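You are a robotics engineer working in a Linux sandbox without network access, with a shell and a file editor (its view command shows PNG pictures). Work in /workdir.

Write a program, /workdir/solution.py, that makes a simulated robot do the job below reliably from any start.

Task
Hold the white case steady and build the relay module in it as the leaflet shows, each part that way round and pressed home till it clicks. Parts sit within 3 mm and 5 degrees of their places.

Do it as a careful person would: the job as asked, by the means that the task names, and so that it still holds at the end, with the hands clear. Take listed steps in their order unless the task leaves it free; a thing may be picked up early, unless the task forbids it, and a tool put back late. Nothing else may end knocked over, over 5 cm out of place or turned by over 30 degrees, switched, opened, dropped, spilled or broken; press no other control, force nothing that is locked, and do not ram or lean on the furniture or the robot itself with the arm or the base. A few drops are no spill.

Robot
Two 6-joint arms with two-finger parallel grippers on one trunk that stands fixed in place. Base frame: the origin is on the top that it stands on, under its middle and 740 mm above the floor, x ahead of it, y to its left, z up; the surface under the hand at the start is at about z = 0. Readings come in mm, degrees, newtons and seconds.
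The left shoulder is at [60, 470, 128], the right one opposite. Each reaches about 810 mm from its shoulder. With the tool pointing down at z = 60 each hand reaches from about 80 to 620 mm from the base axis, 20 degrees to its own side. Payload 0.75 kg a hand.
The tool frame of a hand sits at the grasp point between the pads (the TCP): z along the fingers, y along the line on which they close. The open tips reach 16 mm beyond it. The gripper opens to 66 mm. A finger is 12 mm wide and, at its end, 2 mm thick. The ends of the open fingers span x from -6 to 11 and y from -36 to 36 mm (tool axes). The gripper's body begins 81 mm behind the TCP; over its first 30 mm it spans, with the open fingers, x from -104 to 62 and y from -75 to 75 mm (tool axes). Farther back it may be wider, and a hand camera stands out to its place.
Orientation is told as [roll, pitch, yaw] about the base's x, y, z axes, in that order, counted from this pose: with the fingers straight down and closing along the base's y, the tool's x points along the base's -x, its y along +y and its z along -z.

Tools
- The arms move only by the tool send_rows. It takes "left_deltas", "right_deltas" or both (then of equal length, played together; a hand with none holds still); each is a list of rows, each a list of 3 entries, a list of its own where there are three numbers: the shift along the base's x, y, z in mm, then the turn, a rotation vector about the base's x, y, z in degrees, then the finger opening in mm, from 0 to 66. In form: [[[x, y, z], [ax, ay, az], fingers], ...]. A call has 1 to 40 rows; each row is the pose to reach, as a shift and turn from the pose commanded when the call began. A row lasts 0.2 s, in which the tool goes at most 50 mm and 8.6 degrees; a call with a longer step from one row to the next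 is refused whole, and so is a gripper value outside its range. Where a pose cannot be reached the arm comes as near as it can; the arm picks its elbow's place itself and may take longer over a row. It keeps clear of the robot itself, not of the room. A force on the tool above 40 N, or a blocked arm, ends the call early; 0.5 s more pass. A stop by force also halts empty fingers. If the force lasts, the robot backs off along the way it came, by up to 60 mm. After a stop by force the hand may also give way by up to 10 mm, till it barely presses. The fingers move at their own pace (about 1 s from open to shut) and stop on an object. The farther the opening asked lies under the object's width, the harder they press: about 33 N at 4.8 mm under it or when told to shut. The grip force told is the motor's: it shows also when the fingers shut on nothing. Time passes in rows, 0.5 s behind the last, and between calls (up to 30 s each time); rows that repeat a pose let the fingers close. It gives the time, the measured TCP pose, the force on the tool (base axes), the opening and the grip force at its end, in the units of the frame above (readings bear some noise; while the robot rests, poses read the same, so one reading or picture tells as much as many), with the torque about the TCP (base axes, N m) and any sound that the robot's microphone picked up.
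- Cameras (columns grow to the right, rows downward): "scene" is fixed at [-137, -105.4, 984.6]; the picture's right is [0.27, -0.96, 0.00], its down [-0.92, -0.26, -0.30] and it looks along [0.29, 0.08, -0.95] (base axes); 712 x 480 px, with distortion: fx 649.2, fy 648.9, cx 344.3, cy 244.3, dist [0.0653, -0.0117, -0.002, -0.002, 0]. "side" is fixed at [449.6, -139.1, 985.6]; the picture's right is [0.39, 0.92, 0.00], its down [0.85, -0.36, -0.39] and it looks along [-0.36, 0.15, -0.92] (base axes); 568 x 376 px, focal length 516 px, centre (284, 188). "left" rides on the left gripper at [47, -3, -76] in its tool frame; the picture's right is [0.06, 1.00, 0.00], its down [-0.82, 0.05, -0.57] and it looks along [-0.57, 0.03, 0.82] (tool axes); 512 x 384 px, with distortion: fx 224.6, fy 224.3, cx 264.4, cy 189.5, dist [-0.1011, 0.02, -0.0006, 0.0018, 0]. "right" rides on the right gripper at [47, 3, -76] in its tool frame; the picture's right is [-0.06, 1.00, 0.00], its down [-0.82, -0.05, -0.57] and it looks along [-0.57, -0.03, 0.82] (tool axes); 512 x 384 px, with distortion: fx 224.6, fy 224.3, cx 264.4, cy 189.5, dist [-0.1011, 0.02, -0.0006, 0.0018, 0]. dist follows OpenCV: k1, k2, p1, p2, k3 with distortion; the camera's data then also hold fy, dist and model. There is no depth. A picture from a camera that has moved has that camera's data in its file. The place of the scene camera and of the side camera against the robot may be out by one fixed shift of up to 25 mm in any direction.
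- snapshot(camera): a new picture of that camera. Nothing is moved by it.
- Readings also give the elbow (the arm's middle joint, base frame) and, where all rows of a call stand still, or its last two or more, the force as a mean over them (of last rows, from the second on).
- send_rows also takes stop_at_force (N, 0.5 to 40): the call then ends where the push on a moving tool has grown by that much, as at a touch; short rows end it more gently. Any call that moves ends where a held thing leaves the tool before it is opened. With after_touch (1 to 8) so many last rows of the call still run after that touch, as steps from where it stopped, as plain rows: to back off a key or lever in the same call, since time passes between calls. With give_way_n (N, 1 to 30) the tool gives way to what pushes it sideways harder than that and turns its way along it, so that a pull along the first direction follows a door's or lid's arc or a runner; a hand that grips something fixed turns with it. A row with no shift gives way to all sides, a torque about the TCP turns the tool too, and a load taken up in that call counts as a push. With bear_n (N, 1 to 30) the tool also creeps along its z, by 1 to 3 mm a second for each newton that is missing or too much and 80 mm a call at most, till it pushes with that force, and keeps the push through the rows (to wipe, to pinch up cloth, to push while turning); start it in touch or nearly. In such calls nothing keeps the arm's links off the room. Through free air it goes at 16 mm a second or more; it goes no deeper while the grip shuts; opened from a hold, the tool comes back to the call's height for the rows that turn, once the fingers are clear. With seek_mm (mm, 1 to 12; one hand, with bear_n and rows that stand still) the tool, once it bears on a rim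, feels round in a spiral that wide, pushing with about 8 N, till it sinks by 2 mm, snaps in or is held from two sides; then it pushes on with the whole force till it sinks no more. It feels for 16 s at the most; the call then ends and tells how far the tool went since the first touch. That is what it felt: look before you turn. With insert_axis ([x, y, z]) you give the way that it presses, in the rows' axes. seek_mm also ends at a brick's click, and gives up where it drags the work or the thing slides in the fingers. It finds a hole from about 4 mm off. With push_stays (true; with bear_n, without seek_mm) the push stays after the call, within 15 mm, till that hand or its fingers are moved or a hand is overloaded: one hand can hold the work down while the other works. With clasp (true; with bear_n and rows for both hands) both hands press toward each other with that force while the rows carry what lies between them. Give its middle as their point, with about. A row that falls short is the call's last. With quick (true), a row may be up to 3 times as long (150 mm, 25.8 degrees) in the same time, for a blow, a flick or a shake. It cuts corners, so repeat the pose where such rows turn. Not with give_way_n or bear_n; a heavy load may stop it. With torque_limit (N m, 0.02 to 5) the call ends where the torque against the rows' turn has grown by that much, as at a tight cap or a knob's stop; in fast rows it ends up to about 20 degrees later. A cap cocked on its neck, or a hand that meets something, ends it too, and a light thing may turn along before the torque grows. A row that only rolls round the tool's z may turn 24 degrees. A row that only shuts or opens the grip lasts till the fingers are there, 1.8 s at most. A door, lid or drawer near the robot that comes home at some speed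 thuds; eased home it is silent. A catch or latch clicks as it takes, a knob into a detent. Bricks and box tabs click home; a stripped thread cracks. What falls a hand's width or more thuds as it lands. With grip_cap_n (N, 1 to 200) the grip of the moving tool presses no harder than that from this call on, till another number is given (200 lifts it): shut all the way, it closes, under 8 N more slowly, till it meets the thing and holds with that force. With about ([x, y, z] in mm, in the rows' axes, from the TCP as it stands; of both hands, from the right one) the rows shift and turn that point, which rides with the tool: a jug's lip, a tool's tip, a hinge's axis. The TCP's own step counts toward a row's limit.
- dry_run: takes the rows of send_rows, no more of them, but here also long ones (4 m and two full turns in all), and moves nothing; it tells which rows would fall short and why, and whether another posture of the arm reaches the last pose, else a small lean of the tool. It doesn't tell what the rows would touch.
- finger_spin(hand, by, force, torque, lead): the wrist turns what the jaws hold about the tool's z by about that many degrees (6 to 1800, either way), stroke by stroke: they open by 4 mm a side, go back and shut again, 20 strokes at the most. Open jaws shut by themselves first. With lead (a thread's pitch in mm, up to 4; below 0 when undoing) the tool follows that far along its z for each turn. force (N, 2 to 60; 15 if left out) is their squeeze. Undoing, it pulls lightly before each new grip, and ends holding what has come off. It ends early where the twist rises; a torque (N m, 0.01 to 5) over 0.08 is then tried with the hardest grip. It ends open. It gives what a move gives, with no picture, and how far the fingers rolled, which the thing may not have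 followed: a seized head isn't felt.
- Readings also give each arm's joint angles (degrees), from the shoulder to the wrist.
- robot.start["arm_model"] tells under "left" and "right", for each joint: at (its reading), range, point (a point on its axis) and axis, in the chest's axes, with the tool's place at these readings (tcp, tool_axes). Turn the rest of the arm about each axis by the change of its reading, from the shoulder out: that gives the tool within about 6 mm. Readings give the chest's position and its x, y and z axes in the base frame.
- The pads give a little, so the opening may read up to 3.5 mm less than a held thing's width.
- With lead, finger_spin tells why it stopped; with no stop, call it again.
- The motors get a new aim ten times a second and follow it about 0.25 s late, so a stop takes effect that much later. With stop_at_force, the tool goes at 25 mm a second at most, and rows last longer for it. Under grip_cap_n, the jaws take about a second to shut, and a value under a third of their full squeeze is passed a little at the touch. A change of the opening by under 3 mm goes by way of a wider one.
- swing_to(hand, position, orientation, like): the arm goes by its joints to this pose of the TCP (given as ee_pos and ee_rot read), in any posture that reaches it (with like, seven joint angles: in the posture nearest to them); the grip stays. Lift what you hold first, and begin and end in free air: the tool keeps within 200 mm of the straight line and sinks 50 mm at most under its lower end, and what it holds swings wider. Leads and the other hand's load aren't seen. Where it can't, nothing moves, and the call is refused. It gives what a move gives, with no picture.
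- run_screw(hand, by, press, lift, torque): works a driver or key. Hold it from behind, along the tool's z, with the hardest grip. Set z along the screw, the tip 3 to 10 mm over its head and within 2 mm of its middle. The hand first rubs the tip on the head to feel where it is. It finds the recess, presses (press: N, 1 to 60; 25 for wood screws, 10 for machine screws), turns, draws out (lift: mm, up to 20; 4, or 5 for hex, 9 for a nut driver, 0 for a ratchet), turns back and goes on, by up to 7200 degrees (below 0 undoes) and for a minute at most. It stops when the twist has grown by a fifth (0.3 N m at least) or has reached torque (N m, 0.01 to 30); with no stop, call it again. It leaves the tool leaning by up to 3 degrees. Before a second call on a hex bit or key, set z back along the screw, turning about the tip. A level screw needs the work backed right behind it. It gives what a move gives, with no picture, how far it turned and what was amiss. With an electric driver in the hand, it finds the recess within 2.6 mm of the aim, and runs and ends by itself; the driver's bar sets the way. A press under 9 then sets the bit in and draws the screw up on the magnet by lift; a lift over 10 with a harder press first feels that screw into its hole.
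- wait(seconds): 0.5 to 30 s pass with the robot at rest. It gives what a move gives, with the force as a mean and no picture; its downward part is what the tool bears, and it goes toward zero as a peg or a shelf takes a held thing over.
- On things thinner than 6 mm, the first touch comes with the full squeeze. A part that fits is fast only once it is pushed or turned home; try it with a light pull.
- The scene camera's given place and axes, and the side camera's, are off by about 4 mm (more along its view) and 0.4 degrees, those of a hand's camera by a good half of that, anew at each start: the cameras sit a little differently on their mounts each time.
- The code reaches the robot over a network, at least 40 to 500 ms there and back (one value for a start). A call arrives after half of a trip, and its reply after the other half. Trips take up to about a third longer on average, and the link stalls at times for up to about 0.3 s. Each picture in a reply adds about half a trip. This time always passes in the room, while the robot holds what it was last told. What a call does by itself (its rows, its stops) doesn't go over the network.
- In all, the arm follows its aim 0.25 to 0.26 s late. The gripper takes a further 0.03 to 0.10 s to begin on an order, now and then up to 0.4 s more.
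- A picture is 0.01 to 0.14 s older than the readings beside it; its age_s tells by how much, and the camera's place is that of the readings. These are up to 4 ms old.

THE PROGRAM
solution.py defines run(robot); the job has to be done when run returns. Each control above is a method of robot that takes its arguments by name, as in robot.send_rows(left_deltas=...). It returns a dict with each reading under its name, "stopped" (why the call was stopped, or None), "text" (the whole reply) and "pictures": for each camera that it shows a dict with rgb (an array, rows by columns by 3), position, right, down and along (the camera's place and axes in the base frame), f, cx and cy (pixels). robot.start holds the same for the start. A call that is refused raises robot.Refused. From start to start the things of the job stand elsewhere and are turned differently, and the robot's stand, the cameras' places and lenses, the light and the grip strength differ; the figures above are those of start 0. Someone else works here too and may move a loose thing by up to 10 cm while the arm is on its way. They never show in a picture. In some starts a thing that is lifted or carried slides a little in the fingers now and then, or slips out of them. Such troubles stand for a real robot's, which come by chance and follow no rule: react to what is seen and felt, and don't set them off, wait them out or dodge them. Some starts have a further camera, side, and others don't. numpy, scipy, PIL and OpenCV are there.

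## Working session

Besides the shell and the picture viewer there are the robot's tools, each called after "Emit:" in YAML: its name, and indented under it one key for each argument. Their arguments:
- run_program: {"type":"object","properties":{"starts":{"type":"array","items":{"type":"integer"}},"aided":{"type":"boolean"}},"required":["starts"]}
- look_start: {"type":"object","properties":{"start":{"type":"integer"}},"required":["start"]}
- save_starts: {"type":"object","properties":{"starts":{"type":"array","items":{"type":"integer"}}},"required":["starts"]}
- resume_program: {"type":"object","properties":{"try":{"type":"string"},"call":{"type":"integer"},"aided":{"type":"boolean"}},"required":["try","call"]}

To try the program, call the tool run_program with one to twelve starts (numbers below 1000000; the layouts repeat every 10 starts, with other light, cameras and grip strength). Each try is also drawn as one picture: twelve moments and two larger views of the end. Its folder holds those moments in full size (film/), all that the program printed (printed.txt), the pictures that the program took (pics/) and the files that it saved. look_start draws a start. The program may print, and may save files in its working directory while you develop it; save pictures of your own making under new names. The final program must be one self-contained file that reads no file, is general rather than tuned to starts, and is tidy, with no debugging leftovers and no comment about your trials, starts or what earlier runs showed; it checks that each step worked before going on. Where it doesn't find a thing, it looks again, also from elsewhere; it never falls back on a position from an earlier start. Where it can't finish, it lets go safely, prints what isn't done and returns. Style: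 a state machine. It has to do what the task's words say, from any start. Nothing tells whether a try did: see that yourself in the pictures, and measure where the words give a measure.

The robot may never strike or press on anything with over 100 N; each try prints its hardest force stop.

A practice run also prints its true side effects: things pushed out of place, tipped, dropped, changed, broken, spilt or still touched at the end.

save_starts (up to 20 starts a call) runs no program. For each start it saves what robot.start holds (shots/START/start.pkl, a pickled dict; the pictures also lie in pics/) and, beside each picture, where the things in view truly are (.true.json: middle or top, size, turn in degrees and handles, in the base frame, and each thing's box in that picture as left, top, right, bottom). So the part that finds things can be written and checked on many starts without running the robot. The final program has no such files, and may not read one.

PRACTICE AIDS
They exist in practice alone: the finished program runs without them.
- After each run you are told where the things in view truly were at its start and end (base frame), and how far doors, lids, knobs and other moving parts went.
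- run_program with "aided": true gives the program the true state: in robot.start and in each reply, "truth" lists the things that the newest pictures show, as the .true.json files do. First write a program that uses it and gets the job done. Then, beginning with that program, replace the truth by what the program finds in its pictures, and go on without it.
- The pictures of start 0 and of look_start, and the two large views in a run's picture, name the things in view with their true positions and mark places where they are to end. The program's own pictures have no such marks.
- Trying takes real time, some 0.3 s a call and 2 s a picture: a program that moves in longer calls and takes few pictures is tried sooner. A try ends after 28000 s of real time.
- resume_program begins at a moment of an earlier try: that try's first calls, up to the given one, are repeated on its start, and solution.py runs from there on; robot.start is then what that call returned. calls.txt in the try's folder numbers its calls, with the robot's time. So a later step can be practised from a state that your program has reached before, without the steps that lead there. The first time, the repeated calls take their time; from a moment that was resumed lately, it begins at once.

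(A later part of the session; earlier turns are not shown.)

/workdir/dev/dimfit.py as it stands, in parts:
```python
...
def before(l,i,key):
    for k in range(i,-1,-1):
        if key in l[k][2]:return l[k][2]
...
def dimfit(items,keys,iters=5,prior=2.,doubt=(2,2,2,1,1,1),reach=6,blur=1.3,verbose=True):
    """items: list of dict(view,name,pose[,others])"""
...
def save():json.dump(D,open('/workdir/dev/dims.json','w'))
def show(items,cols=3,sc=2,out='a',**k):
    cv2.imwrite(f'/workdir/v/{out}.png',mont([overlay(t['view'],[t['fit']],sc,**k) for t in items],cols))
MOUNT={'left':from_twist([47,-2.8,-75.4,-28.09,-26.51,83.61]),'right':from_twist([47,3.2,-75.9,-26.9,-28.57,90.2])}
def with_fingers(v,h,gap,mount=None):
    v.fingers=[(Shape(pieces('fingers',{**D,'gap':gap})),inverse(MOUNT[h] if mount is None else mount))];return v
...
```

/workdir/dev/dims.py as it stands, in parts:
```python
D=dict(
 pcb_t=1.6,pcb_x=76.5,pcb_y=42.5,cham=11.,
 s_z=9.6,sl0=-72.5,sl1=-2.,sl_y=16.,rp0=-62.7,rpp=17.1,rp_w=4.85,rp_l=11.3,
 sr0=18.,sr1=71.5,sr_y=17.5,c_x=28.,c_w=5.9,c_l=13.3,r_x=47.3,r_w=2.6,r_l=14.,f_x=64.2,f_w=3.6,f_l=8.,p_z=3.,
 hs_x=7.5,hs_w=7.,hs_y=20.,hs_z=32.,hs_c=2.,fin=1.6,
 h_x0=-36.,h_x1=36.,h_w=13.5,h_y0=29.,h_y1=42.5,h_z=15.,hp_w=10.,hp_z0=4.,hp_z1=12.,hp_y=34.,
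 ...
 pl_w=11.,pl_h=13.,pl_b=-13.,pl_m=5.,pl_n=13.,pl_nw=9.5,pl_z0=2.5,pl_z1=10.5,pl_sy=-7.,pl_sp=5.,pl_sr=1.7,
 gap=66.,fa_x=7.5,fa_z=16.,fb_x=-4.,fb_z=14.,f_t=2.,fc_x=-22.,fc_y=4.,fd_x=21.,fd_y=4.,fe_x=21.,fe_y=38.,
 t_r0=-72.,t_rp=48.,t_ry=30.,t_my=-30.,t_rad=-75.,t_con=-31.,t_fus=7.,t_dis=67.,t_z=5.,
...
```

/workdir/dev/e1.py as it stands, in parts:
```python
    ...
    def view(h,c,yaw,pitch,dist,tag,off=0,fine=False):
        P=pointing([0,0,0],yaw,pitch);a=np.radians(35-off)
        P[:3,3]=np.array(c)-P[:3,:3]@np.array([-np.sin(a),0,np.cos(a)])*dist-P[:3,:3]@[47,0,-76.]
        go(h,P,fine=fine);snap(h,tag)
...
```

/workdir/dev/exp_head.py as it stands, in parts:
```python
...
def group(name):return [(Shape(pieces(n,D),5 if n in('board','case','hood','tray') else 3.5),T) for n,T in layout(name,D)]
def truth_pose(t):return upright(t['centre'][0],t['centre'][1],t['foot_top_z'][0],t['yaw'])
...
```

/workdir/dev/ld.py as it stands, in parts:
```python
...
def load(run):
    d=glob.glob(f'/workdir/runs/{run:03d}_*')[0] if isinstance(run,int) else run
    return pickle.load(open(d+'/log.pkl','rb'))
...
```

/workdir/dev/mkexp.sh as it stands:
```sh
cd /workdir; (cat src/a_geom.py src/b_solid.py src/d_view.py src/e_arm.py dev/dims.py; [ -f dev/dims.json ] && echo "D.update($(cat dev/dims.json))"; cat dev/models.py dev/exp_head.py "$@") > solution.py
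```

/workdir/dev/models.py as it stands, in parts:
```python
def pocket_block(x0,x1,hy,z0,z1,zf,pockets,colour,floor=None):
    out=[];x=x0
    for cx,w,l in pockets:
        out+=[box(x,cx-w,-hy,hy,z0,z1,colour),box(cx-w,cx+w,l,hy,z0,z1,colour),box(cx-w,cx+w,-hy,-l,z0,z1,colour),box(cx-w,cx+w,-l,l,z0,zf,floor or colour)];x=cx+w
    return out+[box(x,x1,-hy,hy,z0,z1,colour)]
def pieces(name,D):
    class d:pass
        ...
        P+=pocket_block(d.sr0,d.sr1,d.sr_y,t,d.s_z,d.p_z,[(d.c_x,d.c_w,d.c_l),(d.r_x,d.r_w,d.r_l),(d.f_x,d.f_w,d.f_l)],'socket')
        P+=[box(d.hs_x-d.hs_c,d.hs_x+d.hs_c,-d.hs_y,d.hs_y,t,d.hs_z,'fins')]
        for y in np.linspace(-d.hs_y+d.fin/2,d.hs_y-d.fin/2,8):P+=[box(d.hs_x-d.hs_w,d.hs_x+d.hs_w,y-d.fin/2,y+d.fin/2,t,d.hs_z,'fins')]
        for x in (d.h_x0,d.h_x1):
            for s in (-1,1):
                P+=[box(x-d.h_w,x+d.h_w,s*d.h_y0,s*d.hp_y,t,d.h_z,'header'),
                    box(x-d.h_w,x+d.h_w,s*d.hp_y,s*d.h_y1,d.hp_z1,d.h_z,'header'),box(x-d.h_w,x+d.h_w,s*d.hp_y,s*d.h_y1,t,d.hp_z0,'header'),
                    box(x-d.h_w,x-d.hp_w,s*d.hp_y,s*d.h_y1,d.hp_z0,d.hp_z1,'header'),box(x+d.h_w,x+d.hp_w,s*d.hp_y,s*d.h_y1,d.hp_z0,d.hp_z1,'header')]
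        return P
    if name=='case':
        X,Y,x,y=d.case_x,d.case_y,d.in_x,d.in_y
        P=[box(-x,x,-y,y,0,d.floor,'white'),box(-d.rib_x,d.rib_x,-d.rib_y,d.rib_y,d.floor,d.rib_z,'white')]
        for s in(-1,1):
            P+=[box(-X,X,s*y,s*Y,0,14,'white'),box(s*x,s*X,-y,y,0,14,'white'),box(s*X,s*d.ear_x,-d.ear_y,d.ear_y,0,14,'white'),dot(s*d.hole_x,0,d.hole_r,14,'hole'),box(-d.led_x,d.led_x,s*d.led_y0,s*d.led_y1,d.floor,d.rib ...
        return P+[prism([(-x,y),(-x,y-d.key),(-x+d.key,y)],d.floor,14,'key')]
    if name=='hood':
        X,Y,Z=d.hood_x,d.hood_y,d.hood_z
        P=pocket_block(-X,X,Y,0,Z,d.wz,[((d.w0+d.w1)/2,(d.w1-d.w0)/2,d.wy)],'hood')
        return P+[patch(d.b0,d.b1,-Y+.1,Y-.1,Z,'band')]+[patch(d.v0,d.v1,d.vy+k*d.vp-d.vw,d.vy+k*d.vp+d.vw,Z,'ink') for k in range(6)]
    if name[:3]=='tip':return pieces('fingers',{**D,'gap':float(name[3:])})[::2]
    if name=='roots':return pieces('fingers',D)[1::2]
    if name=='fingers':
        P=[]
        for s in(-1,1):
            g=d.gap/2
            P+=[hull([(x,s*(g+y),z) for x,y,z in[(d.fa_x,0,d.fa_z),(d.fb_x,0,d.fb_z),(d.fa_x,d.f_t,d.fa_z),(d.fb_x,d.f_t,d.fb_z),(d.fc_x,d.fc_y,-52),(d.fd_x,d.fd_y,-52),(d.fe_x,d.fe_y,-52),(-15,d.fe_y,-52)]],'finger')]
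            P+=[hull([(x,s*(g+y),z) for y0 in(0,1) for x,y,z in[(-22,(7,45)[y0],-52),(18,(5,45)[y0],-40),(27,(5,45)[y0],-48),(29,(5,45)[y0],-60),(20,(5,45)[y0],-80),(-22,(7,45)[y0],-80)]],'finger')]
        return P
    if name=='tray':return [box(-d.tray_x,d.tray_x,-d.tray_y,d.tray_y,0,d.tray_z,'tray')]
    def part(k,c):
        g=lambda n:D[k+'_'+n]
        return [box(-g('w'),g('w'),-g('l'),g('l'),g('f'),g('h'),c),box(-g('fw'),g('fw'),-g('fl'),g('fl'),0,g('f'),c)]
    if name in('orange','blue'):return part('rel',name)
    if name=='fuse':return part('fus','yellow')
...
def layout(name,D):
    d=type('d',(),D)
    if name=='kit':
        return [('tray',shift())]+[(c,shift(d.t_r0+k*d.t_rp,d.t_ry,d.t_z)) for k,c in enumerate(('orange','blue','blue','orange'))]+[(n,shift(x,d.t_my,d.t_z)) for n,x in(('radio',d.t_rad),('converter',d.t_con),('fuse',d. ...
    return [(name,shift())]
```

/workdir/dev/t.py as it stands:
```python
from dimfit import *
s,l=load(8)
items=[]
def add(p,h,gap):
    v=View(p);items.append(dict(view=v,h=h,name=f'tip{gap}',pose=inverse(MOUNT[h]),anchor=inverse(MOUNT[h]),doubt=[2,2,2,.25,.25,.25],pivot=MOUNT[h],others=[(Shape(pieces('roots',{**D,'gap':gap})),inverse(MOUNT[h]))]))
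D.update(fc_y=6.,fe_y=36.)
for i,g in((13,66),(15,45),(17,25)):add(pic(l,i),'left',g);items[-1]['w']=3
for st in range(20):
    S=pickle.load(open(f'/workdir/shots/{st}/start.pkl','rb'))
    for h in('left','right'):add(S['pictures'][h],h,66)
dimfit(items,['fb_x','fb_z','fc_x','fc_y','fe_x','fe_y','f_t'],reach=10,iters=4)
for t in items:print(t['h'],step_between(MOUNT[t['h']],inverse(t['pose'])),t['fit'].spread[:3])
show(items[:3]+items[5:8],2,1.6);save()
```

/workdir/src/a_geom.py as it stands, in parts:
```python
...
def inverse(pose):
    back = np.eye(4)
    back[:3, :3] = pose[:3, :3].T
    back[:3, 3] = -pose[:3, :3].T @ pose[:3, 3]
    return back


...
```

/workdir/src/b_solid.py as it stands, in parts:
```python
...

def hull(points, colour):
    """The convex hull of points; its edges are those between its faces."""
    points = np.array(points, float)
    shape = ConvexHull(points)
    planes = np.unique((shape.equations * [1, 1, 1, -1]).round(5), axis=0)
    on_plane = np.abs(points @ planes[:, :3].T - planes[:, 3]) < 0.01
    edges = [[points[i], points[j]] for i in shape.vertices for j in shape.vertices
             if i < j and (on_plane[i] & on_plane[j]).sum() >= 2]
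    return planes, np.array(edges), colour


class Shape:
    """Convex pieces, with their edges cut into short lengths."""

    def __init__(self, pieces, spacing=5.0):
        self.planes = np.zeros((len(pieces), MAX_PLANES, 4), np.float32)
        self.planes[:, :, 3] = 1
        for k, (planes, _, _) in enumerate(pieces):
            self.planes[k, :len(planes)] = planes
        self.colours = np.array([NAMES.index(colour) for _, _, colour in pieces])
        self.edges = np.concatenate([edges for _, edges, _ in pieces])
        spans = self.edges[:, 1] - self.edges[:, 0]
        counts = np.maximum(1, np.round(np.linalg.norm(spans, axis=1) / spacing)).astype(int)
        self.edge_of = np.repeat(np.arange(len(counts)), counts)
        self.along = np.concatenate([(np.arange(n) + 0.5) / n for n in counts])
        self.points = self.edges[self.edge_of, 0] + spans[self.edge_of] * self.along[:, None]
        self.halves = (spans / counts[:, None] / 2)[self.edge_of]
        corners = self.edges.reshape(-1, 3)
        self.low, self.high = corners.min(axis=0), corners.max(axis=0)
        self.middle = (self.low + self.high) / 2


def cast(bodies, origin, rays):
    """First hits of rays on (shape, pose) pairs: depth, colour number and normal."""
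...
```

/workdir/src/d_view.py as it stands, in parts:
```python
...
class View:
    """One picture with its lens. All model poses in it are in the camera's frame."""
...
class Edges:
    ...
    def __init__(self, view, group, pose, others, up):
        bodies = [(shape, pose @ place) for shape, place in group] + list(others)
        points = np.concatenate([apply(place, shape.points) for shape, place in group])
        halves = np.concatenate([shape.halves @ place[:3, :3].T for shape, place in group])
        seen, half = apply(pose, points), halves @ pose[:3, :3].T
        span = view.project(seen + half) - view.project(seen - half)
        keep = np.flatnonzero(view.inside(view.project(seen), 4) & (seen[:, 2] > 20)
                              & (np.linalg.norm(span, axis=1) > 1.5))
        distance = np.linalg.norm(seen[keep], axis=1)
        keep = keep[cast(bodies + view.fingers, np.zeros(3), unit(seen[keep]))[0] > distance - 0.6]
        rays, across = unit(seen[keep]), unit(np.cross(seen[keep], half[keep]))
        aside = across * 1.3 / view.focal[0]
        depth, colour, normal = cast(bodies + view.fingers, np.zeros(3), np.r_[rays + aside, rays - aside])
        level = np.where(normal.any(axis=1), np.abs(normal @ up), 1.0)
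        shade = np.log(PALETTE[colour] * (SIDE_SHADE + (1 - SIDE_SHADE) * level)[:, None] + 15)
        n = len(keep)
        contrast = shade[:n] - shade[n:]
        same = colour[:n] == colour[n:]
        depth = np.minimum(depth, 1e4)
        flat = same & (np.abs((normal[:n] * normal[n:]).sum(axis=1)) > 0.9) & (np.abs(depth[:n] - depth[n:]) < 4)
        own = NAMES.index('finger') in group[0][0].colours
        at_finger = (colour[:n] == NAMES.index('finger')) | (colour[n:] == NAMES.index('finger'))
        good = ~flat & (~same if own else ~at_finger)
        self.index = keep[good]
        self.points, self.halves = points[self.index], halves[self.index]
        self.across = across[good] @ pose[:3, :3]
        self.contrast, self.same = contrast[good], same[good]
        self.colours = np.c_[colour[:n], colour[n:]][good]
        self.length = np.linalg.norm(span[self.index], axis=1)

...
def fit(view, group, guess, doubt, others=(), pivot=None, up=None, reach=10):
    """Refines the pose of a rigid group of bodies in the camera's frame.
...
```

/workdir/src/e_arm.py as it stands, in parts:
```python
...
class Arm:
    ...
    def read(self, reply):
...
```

View /workdir/v/a.png

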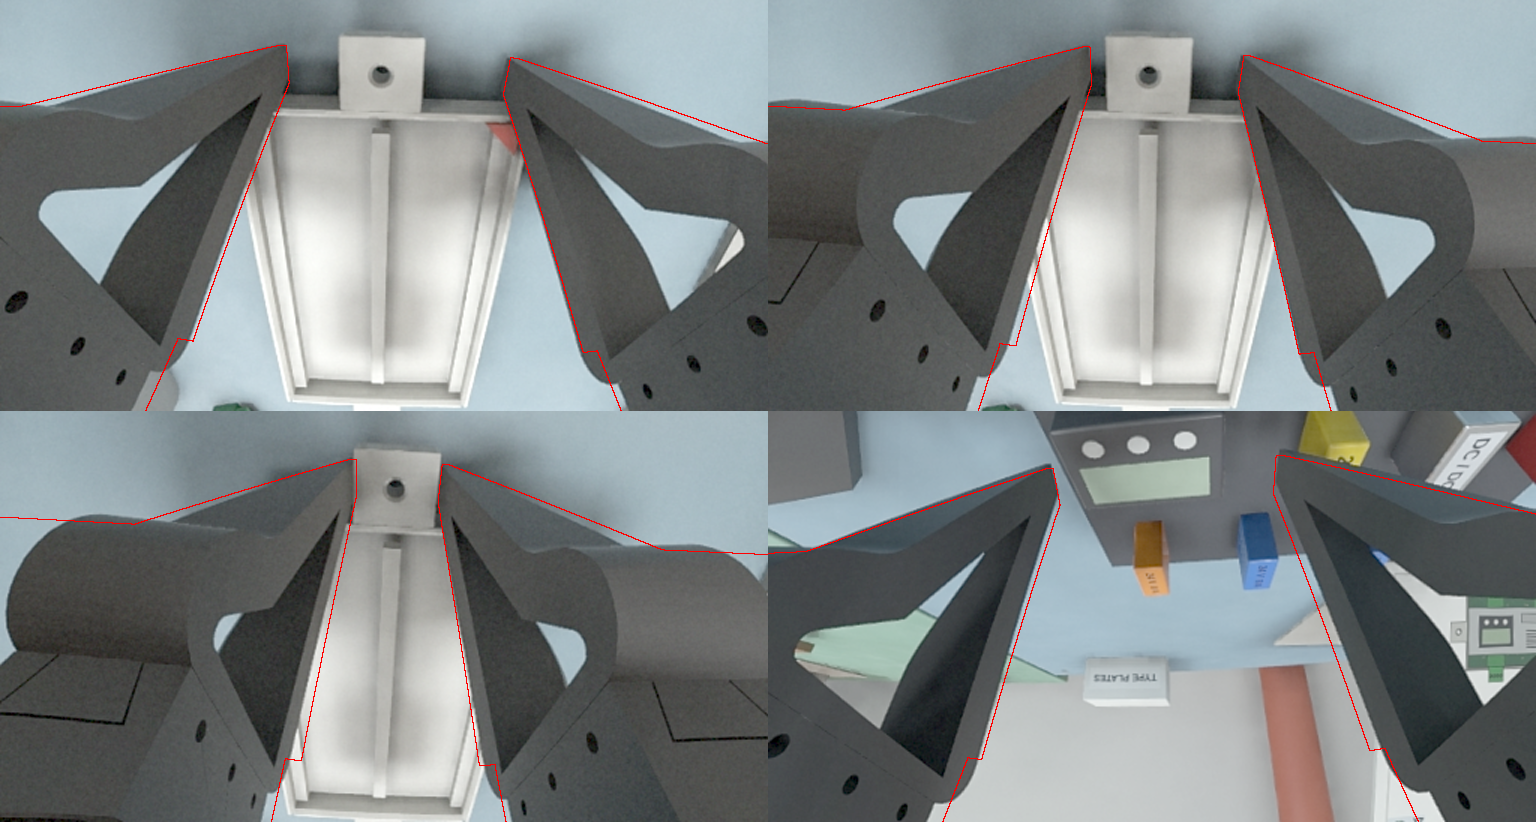

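```bash
cd /workdir; python - <<'E'
s=open('src/b_solid.py').read()
a=s.index("def hull(");b=s.index("class Shape")
s=s[:a]+'''def loft(first, second, colour):
    """The convex body between two rings of as many corners."""
    first, second = np.array(first, float), np.array(second, float)
    planes = np.unique((ConvexHull(np.r_[first, second]).equations * [1, 1, 1, -1]).round(5), axis=0)
    edges = np.stack([np.r_[first, second, first],
                      np.r_[np.roll(first, 1, axis=0), np.roll(second, 1, axis=0), second]], axis=1)
    return planes, edges, colour


'''+s[b:]
open('src/b_solid.py','w').write(s)
s=open('dev/models.py').read()
a=s.index("            P+=[hull(");b=s.index("        return P\n    if name=='tray'")
s=s[:a]+'''            R=lambda r:[(x,s*(g+y),z) for x,y,z in r]
            P+=[loft(R([(d.fa_x,0,d.fa_z),(d.fb_x,0,d.fb_z),(d.fb_x,d.f_t,d.fb_z),(d.fa_x,d.f_t,d.fa_z)]),R([(d.fd_x,d.fd_y,-52),(d.fc_x,d.fc_y,-52),(-15,d.fe_y,-52),(d.fe_x,d.fe_y,-52)]),'finger')]
            P+=[loft(*[R([(x,y,z) for x,z in[(-25,-50),(18,-40),(27,-48),(29,-60),(20,-80),(-25,-80)]]) for y in(6,45)],'finger')]
'''+s[b:]
open('dev/models.py','w').write(s)
E
cd dev; python t.py
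```

```text
fb_x=-2.67(0.09) fb_z=16.10(0.27) fc_x=-26.32(0.35) fc_y=6.35(0.18) fe_x=20.36(0.38) fe_y=33.11(1.33) f_t=0.87(0.24)
support [0.84, 0.85, 0.8, 0.99, 0.91, 0.94, 0.92, 0.99, 0.99, 0.99, 0.98, 0.95, 0.97, 0.99, 0.99, 0.94, 0.97, 0.96, 0.97, 0.97, 0.99, 0.95, 0.98, 0.99, 0.97, 0.98, 0.86, 0.96, 0.98, 1.0, 0.99, 0.99, 0.82, 0.98, 0.99, 0.97, 1.0, 0.99, 0.99, 0.98, 0.98, 0.95, 0.98]
left [ 0.24  0.25 -1.38 -0.04 -0.01 -0.15] [0.32 0.26 0.3 ]
left [ 0.12  0.23 -0.84 -0.06 -0.07 -0.14] [0.33 0.27 0.41]
left [-0.31  0.33  0.44 -0.05 -0.05 -0.08] [0.34 0.32 0.67]
left [-1.27  1.2   0.84 -0.03  0.05 -0.08] [0.32 0.24 0.27]
right [-0.17  0.51  0.11 -0.08 -0.11  0.12] [0.33 0.26 0.3 ]
left [-0.67  1.47 -3.39 -0.01  0.03 -0.01] [0.32 0.26 0.29]
right [-0.15 -1.13 -6.41 -0.04 -0.23  0.2 ] [0.32 0.26 0.3 ]
left [-2.75  0.52  2.91 -0.02 -0.01 -0.05] [0.32 0.24 0.26]
right [-2.24  0.47  3.81  0.03 -0.11  0.1 ] [0.33 0.25 0.26]
left [-0.68 -0.81  3.29 -0.15 -0.05  0.07] [0.33 0.26 0.27]
right [ 0.92 -1.84 -2.4   0.18 -0.    0.06] [0.33 0.25 0.29]
left [-4.04  0.54  2.32 -0.25  0.06  0.03] [0.32 0.24 0.26]
right [-1.01  1.33 -2.82 -0.07 -0.16  0.08] [0.31 0.25 0.29]
left [-2.15 -0.45  0.94  0.01 -0.1   0.12] [0.31 0.24 0.27]
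right [-2.32  2.8   0.57 -0.05 -0.05 -0.03] [0.32 0.24 0.27]
left [ 1.02 -0.05 -4.7  -0.1  -0.07 -0.01] [0.32 0.25 0.27]
right [-2.2  -0.13 -0.4  -0.08  0.04 -0.05] [0.32 0.24 0.28]
left [-1.86 -2.41 -1.22 -0.05 -0.06 -0.02] [0.32 0.25 0.28]
right [-2.1  -0.81  2.87  0.1  -0.    0.12] [0.33 0.25 0.27]
left [ 0.21  3.57 -2.52 -0.29 -0.06 -0.1 ] [0.32 0.24 0.26]
right [-0.54  0.96 -1.5  -0.1  -0.2   0.29] [0.32 0.25 0.28]
left [-0.    0.83 -4.3  -0.25  0.13  0.14] [0.32 0.25 0.25]
right [ 2.1   0.84  0.33 -0.1   0.04  0.18] [0.33 0.27 0.29]
left [-1.29 -0.15  1.56 -0.17 -0.03 -0.18] [0.32 0.25 0.27]
right [ 1.64 -1.43  2.97  0.12 -0.02  0.22] [0.34 0.27 0.25]
left [-2.16  2.13  2.98 -0.09  0.13 -0.14] [0.33 0.25 0.25]
right [-4.76 -1.38  2.79  0.01  0.02  0.09] [0.33 0.26 0.29]
left [ 1.86 -0.54  1.02  0.06 -0.02 -0.11] [0.33 0.27 0.28]
right [ 0.31  1.27 -1.66  0.07 -0.09  0.03] [0.32 0.26 0.29]
left [-1.5   0.21 -0.49 -0.18  0.05  0.07] [0.32 0.24 0.27]
right [-1.77 -1.24  0.87 -0.03 -0.05 -0.08] [0.32 0.25 0.27]
left [-0.97  0.35 -0.29 -0.02  0.09 -0.13] [0.32 0.24 0.27]
right [-0.38 -0.43  0.23 -0.07  0.    0.16] [0.38 0.26 0.37]
left [-0.71  2.76 -0.92 -0.23 -0.08 -0.06] [0.32 0.24 0.28]
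right [-1.79 -0.18  4.88  0.02 -0.1  -0.02] [0.34 0.26 0.26]
left [-0.99 -2.17  1.97 -0.12  0.03  0.11] [0.32 0.25 0.25]
right [ 2.28  0.25 -1.52 -0.01  0.02 -0.04] [0.33 0.27 0.29]
left [ 0.19  0.21 -1.   -0.06 -0.06 -0.16] [0.32 0.24 0.28]
right [-2.33 -0.5   1.34 -0.14 -0.03  0.21] [0.31 0.25 0.27]
left [ 1.27 -0.83  0.55 -0.21 -0.07  0.12] [0.32 0.26 0.28]
right [-2.57 -0.56 -0.9  -0.09 -0.01  0.12] [0.31 0.24 0.27]
left [-1.18  0.17 -1.63  0.04  0.03 -0.16] [0.31 0.25 0.28]
right [-2.23 -0.09  4.07 -0.02 -0.04  0.03] [0.33 0.25 0.26]
```

View /workdir/v/a.png

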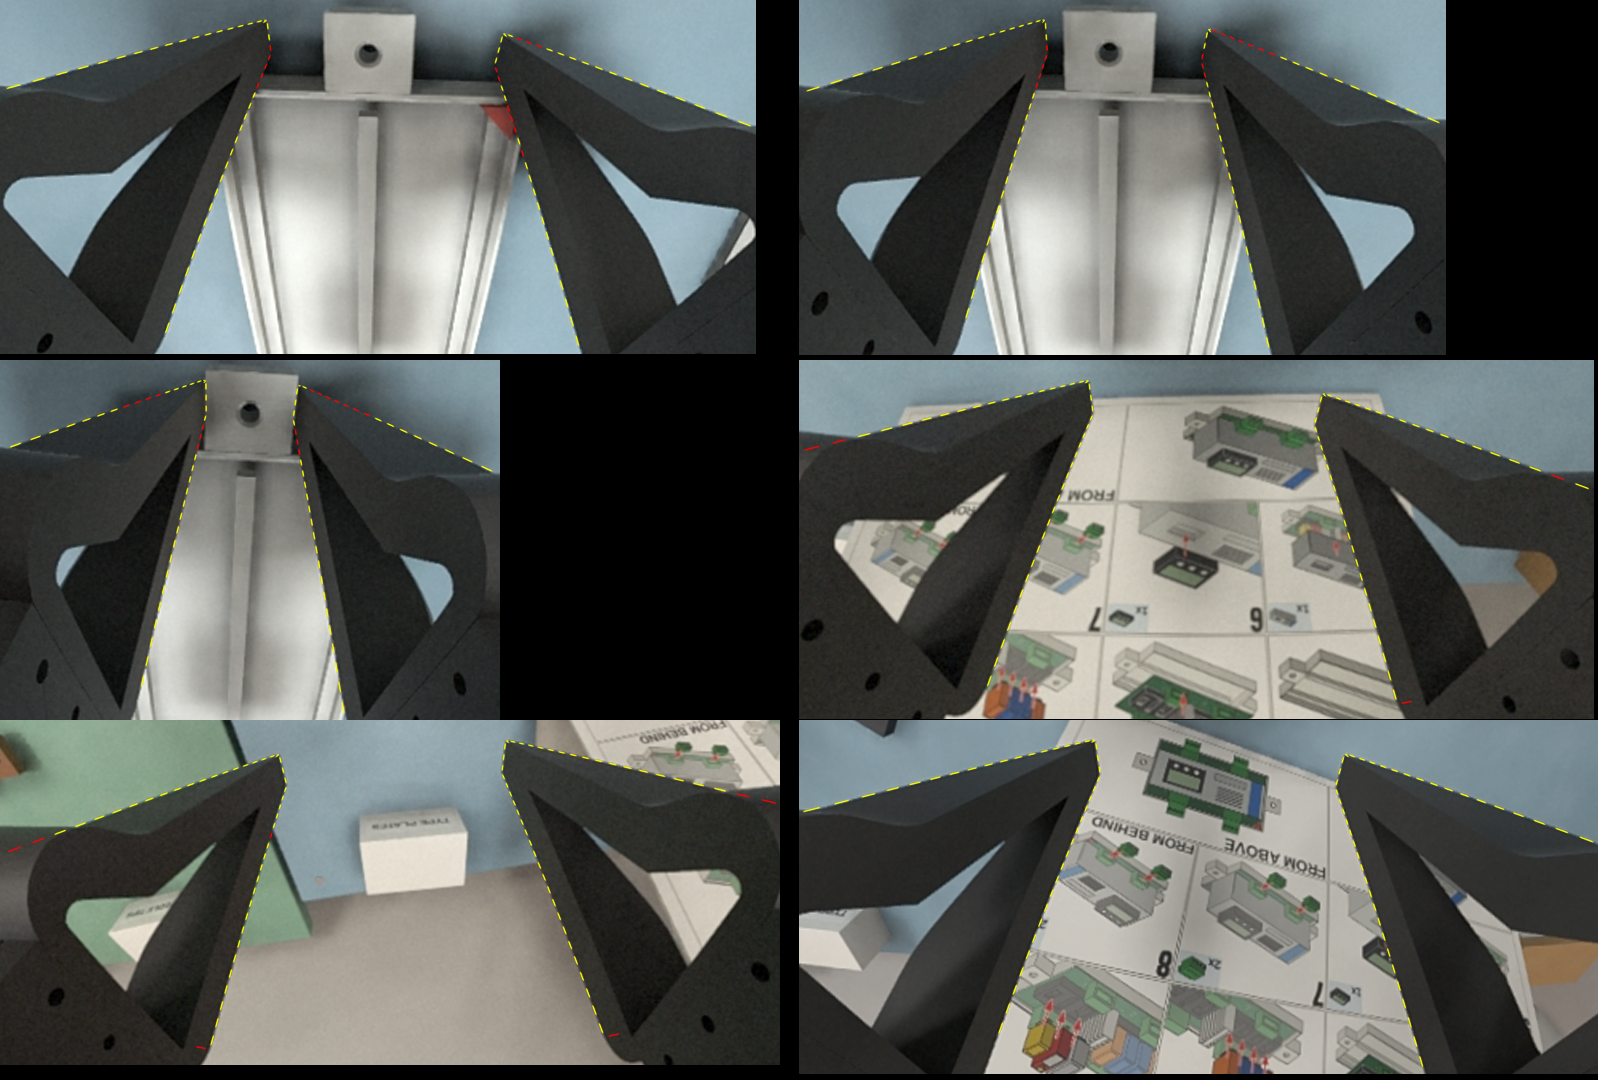

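```bash
cd /workdir/dev; sed -i 's/            g=d.gap\/2$/            g=d.gap\/2+d.f_y0/' models.py; sed -i 's/ gap=66.,/ gap=66.,f_y0=0.,/' dims.py
sed -i "s/^D.update(fc_y.*//; s/dimfit(items,\[/dimfit(items,['f_y0','fa_x','fa_z',/; s/^for t in items:print.*/print(np.array([step_between(MOUNT[t['h']],inverse(t['pose'])) for t in items[:3]]),np.mean([step_between(MOUNT[t['h']],inverse(t['pose'])) for t in items[3:]],0))/" t.py; python t.py; cp t.py fit_fingers.py
cat > items.py <<'E'
from dimfit import *
NM={'board':'green relay board','case':'white module case','hood':'grey module hood'}
def calib(s,h):
    v=View(s['pictures'][h]);f=fit(v,group('tip66'),inverse(MOUNT[h]),[2,2,3,.25,.25,.25],[(Shape(pieces('roots',D)),inverse(MOUNT[h]))],pivot=MOUNT[h],reach=12);return inverse(f.pose)
def truths(l,i,name):
    for k in range(i,-1,-1):
        t=[t for t in l[k][2].get('truth',[]) if t['name']==name]
        if t:return t
def get(run,name,idx,reach=30):
    s,l=load(run);M={h:calib(s,h) for h in MOUNT};out=[]
    for i in idx:
        h=l[i][1]['camera'];v=with_fingers(View(pic(l,i)),h,before(l,i,h+'_opening')[h+'_opening'],M[h])
        if name=='kit':
            t=truths(l,i,'black display')[0];P=truth_pose(t)@inverse(layout('kit',D)[-1][1])
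        else:P=truth_pose(truths(l,i,NM[name])[0])
        f=fit(v,group(name),inverse(v.pose)@P,[8,8,4,3,3,3],reach=reach);f=fit(v,group(name),f.pose,[2,2,2,1,1,1],reach=8)
        out.append(dict(view=v,name=name,pose=f.pose,fit=f,tag=(run,i)))
    return out
E
cat > t.py <<'E'
from items import *
D.update(h_z=19,hp_z0=6,hp_z1=15)
it=get(4,'board',[2,4,6,8,10,12])+get(8,'board',[37,39,41,48,50])
keys='pcb_t cham s_z sl0 sl1 sl_y rp0 rpp rp_w rp_l sr0 sr1 sr_y c_x c_w c_l r_x r_w r_l f_x f_w f_l p_z hs_x hs_w hs_y hs_z hs_c fin h_x0 h_x1 h_w h_y0 h_y1 h_z hp_w hp_z0 hp_z1'.split()
dimfit(it,keys,iters=7);save()
show([it[k] for k in(0,2,4,6,7,9)],3,2)
E
python t.py
```

```text
f_y0=-0.21(0.25) fa_x=8.82(0.42) fa_z=15.70(0.67) fb_x=-1.55(0.47) fb_z=15.74(0.67) fc_x=-25.59(0.57) fc_y=6.54(0.20) fe_x=21.53(0.49) fe_y=32.06(1.33) f_t=-0.20(0.32)
support [0.84, 0.85, 0.8, 0.99, 0.91, 0.95, 0.92, 0.99, 0.99, 0.99, 0.98, 0.95, 0.97, 0.99, 0.98, 0.95, 0.97, 0.96, 0.97, 0.97, 0.99, 0.96, 1.0, 0.99, 0.96, 0.99, 0.87, 0.97, 1.0, 0.99, 0.99, 0.99, 0.83, 0.98, 0.99, 0.96, 1.0, 1.0, 0.98, 0.98, 0.99, 0.95, 0.99]
[[ 0.95  0.21 -1.01 -0.04  0.   -0.17]
 [ 0.84  0.22 -0.64 -0.07 -0.05 -0.15]
 [ 0.23  0.33  1.04 -0.05 -0.08 -0.09]] [-0.2   0.14  0.39 -0.06  0.01  0.03]Traceback (most recent call last):
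  File "/workdir/dev/t.py", line 5, in <module>
    dimfit(it,keys,iters=7);save()
    ~~~~~~^^^^^^^^^^^^^^^^^
  File "/workdir/dev/dimfit.py", line 23, in dimfit
    G=group(n);p0=pts(n,D,G);cache[n]=(G,[(pts(n,{**D,k:D[k]+.05},G)-p0)/.05 for k in keys])
                                           ~~~^^^^^^^^^^^^^^^^^^^^^^
  File "/workdir/dev/dimfit.py", line 12, in pts
    out.append(apply(T,E[sh.edge_of,0]+(E[sh.edge_of,1]-E[sh.edge_of,0])*sh.along[:,None]))
                       ~^^^^^^^^^^^^^^
IndexError: index 667 is out of bounds for axis 0 with size 667
```

View /workdir/v/a.png

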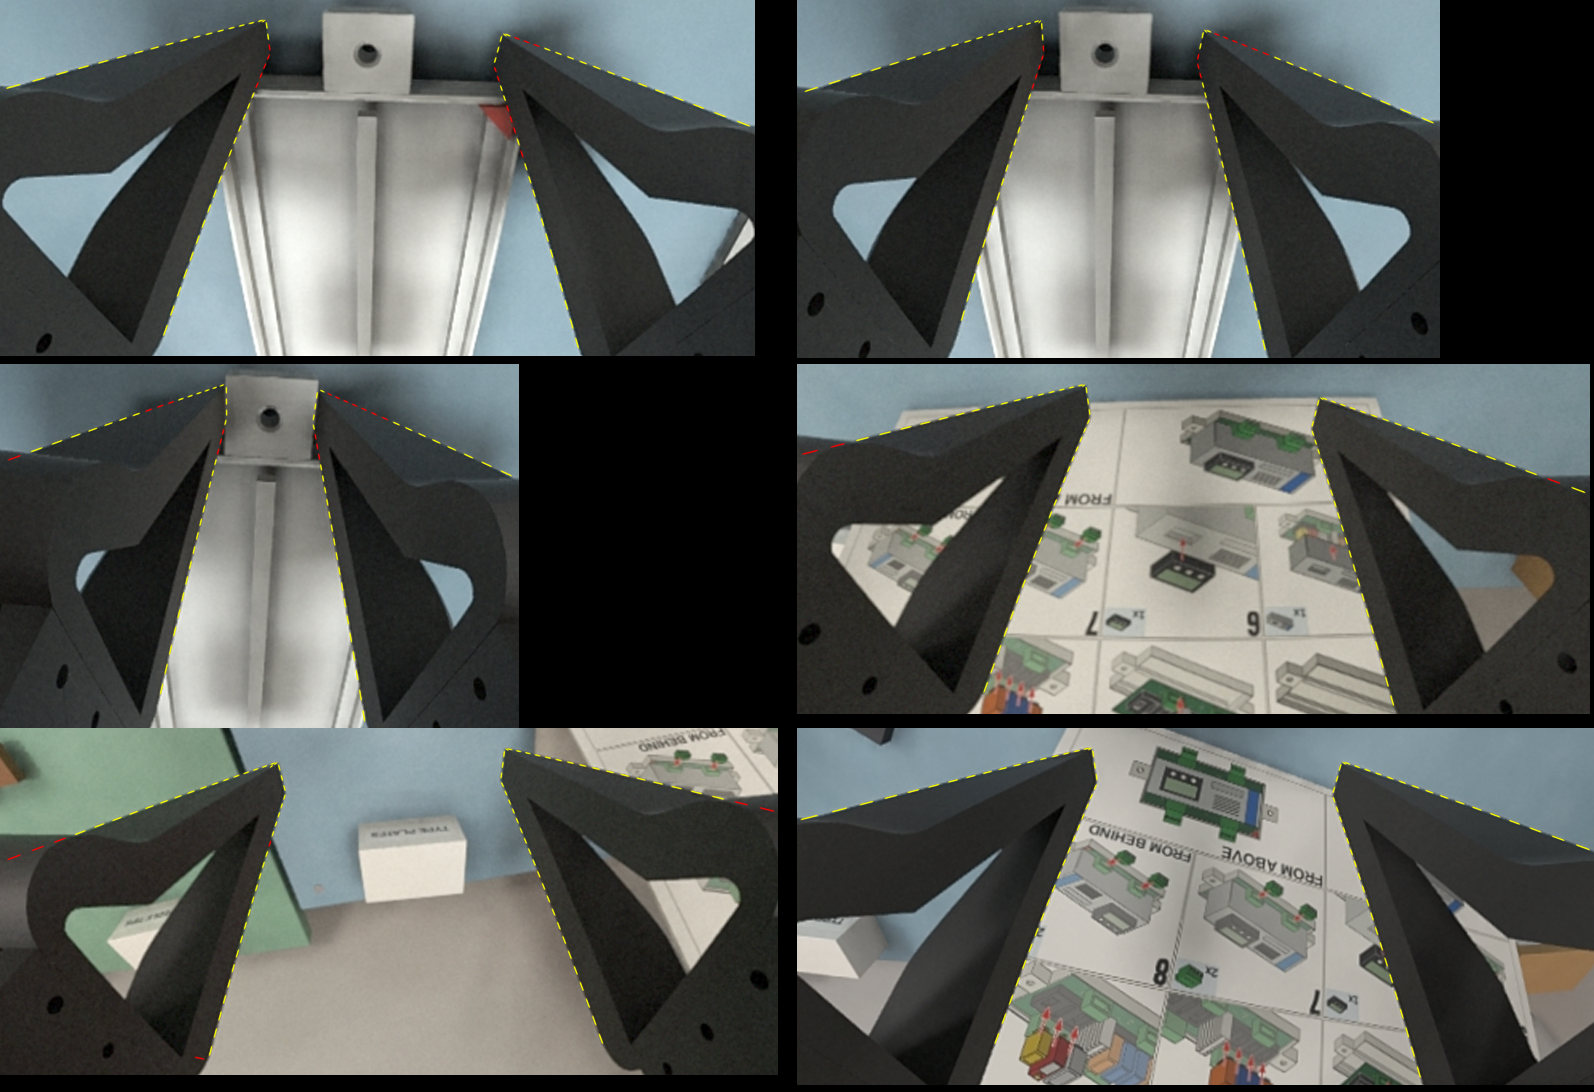

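```bash
cd /workdir/dev; sed -i "s/box(cx-w,cx+w,-l,l,z0,zf,floor or colour)/box(cx-w,cx+w,-l,l,0.1,zf,floor or colour)/" models.py
sed -i "s/dimfit(items,\['f_y0','fa_x','fa_z',/D.update(f_t=.6,f_y0=-.5);dimfit(items,['fa_x','fa_z',/; s/,'f_t'\]/]/; s/^show.*/save()/" fit_fingers.py; python fit_fingers.py | cut -c1-200; python t.py
```

```text
fa_x=9.08(0.30) fa_z=15.56(0.25) fb_x=-1.02(0.30) fb_z=15.81(0.26) fc_x=-25.85(0.46) fc_y=6.93(0.19) fe_x=21.84(0.47) fe_y=32.34(1.32)
support [0.84, 0.85, 0.8, 0.99, 0.91, 0.95, 0.92, 1.0, 0.99, 0.99, 0.98, 0.95, 0.96, 0.99, 0.99, 0.96, 0.97, 0.96, 0.98, 0.99, 0.99, 0.95, 0.99, 0.99, 0.97, 0.99, 0.88, 0.97, 0.98, 0.99, 0.99, 0.97, 0
[[ 1.02  0.22 -0.26 -0.05  0.02 -0.17]
 [ 0.82  0.27  0.31 -0.04 -0.04 -0.15]
 [ 0.    0.37  2.44 -0.03 -0.06 -0.1 ]] [-0.12  0.13  1.16 -0.06  0.02  0.03]
pcb_t=0.46(0.00) cham=11.94(0.28) s_z=8.82(0.10) sl0=-72.35(0.13) sl1=-1.22(0.17) sl_y=16.05(0.05) rp0=-62.83(0.11) rpp=16.96(0.05) rp_w=4.75(0.05) rp_l=11.04(0.07) sr0=16.48(0.13) sr1=71.42(0.17) sr_y=18.13(0.07) c_x=27.09(0.14) c_w=5.51(0.10) c_l=12.91(0.14) r_x=46.10(0.15) r_w=2.53(0.12) r_l=14.09(0.24) f_x=63.12(0.18) f_w=3.35(0.16) f_l=8.02(0.24) p_z=0.76(0.22) hs_x=5.79(0.13) hs_w=7.03(0.06) hs_y=20.04(0.07) hs_z=30.42(0.11) hs_c=2.03(0.08) fin=1.25(0.09) h_x0=-36.17(0.11) h_x1=36.09(0.12) h_w=12.96(0.04) h_y0=28.74(0.07) h_y1=42.70(0.06) h_z=18.83(0.10) hp_w=10.01(0.19) hp_z0=3.89(0.35) hp_z1=16.32(0.20)
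support [0.84, 0.83, 0.82, 0.85, 0.86, 0.84, 0.72, 0.72, 0.22, 0.82, 0.85]
```

```bash
cd /workdir/dev; sed -i "s/f_t=.6,f_y0=-.5/f_t=.9,f_y0=0/" fit_fingers.py; python fit_fingers.py | cut -c1-200|head -1
cat > t.py <<'E'
from items import *
for k in 's_z hs_z h_z hp_z0 hp_z1 p_z'.split():D[k]+=1.6-D['pcb_t']
D.update(pcb_t=1.6,p_z=1.7)
it=get(4,'board',[2,4,6,8,10,12])+get(8,'board',[37,39,48,50])
keys='cham s_z sl0 sl1 sl_y rp0 rpp rp_w rp_l sr0 sr1 sr_y c_x c_w c_l r_x r_w r_l f_x f_w f_l hs_x hs_w hs_y hs_z hs_c fin h_x0 h_x1 h_w h_y0 h_y1 h_z hp_w hp_z0 hp_z1'.split()
dimfit(it,keys,iters=5);save()
show([it[k] for k in(0,4,6,8)],2,2.4)
E
python t.py
```

```text
fa_x=8.42(0.30) fa_z=15.75(0.27) fb_x=-1.79(0.30) fb_z=16.21(0.28) fc_x=-25.44(0.46) fc_y=6.32(0.19) fe_x=21.56(0.47) fe_y=31.59(1.31)
cham=12.02(0.28) s_z=10.18(0.11) sl0=-72.23(0.13) sl1=1.47(0.34) sl_y=15.96(0.05) rp0=-62.77(0.11) rpp=16.91(0.04) rp_w=4.74(0.05) rp_l=11.01(0.07) sr0=16.38(0.13) sr1=71.05(0.16) sr_y=18.00(0.06) c_x=26.90(0.14) c_w=5.54(0.11) c_l=12.96(0.14) r_x=45.88(0.15) r_w=2.63(0.12) r_l=14.10(0.24) f_x=62.95(0.19) f_w=3.40(0.16) f_l=8.08(0.24) hs_x=5.62(0.13) hs_w=6.95(0.06) hs_y=19.96(0.07) hs_z=31.67(0.12) hs_c=2.05(0.08) fin=1.18(0.09) h_x0=-36.19(0.11) h_x1=35.79(0.12) h_w=12.84(0.04) h_y0=28.59(0.06) h_y1=42.54(0.06) h_z=20.42(0.10) hp_w=10.27(0.19) hp_z0=3.27(0.24) hp_z1=18.24(0.22)
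support [0.85, 0.85, 0.83, 0.84, 0.87, 0.86, 0.7, 0.7, 0.83, 0.85]
```

View /workdir/v/a.png

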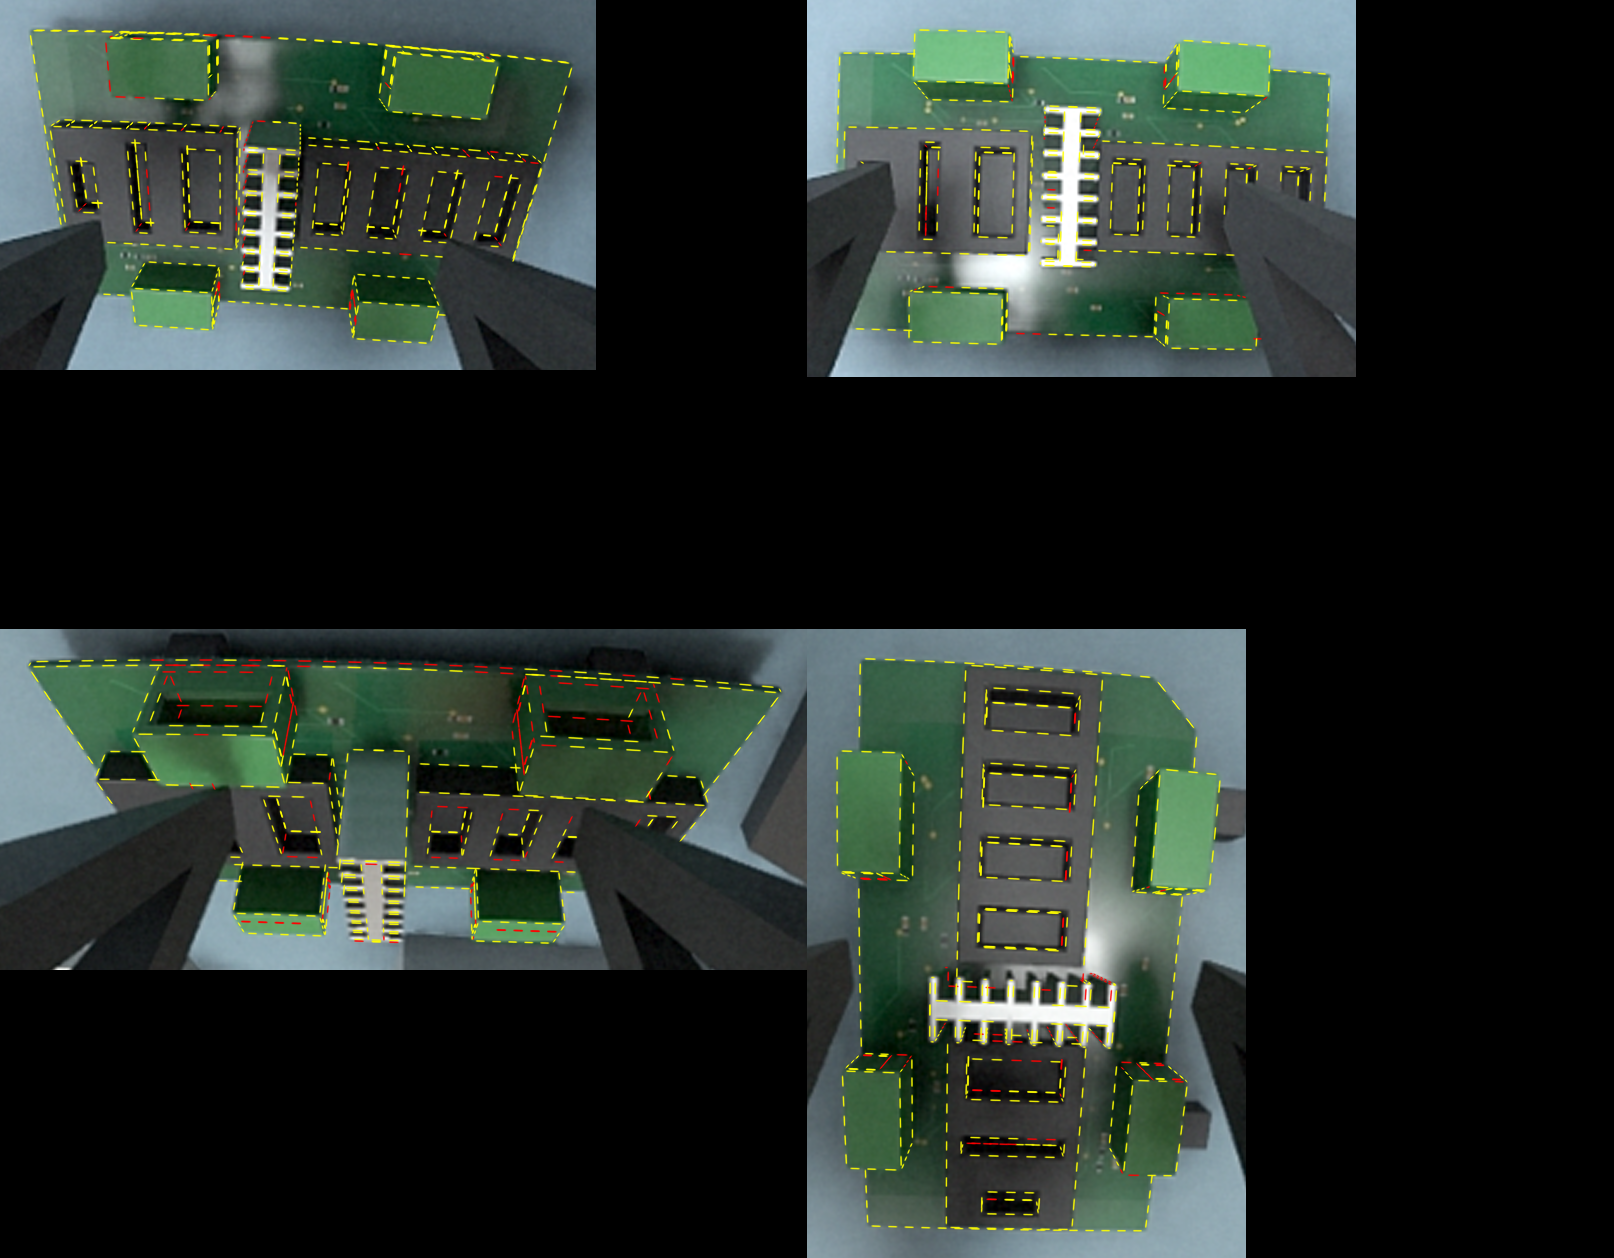

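```bash
cd /workdir; python - <<'E'
s=open('src/d_view.py').read()
s=s.replace("""        aside = across * 1.3 / view.focal[0]
        depth, colour, normal = cast(bodies + view.fingers, np.zeros(3), np.r_[rays + aside, rays - aside])
""","""        rays = np.r_[rays + across * 1.3 / view.focal[0], rays - across * 1.3 / view.focal[0]]
        depth, colour, normal = cast(bodies + view.fingers, np.zeros(3), rays)
""")
s=s.replace("""        depth = np.minimum(depth, 1e4)
        flat = same & (np.abs((normal[:n] * normal[n:]).sum(axis=1)) > 0.9) & (np.abs(depth[:n] - depth[n:]) < 4)
""","""        height = (rays * normal).sum(axis=1) * np.minimum(depth, 1e4)
        flat = same & ((normal[:n] * normal[n:]).sum(axis=1) > 0.9) & (np.abs(height[:n] - height[n:]) < 2)
""")
open('src/d_view.py','w').write(s)
E
cd dev; cat > t.py <<'E'
from items import *
D.update(hp_z0=9.6,hp_z1=17.5,sl1=-2.5)
it=get(4,'board',[2,4,6,8,10,12])+get(8,'board',[37,39,48,50])
dimfit(it,'sl1 hp_w hp_z0 hp_z1 h_z'.split(),iters=3);A=it[6:7]
it=get(4,'case',[24,26,28,30])+get(8,'case',[11,13,29])
dimfit(it,'in_x in_y ear_y floor rib_z rib_x rib_y led_y0 led_y1 led_x key hole_x hole_r'.split(),iters=6);A+=it[0:1]+it[6:7]
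it=get(4,'hood',[15,17,19,21])+get(8,'hood',[53])
dimfit(it,'b0 b1 v0 v1 vy vp vw w0 w1 wy wz'.split(),iters=6);A+=it[0:1]+it[2:3]+it[4:5]
save()
show(A,3,2)
E
python t.py
```

```text
sl1=-1.66(0.11) hp_w=10.19(0.24) hp_z0=11.37(0.20) hp_z1=17.96(0.24) h_z=20.47(0.09)
support [0.86, 0.84, 0.82, 0.85, 0.87, 0.86, 0.78, 0.8, 0.83, 0.83]
in_x=77.53(0.09) in_y=42.49(0.07) ear_y=11.96(0.08) floor=2.52(0.18) rib_z=7.38(0.21) rib_x=70.17(0.34) rib_y=2.83(0.06) led_y0=37.23(0.07) led_y1=43.00(2.00) led_x=77.44(0.45) key=10.88(0.24) hole_x=91.05(0.17) hole_r=2.90(0.12)
support [0.83, 0.9, 0.93, 0.9, 0.89, 0.88, 0.8]
b0=-72.16(0.15) b1=-55.91(0.16) v0=-45.79(0.30) v1=-9.48(0.32) vy=0.07(0.10) vp=4.03(0.03) vw=0.95(0.04) w0=19.80(0.34) w1=52.53(0.33) wy=9.66(0.15) wz=40.07(0.58)
support [0.91, 0.97, 0.98, 0.98, 0.81]
```

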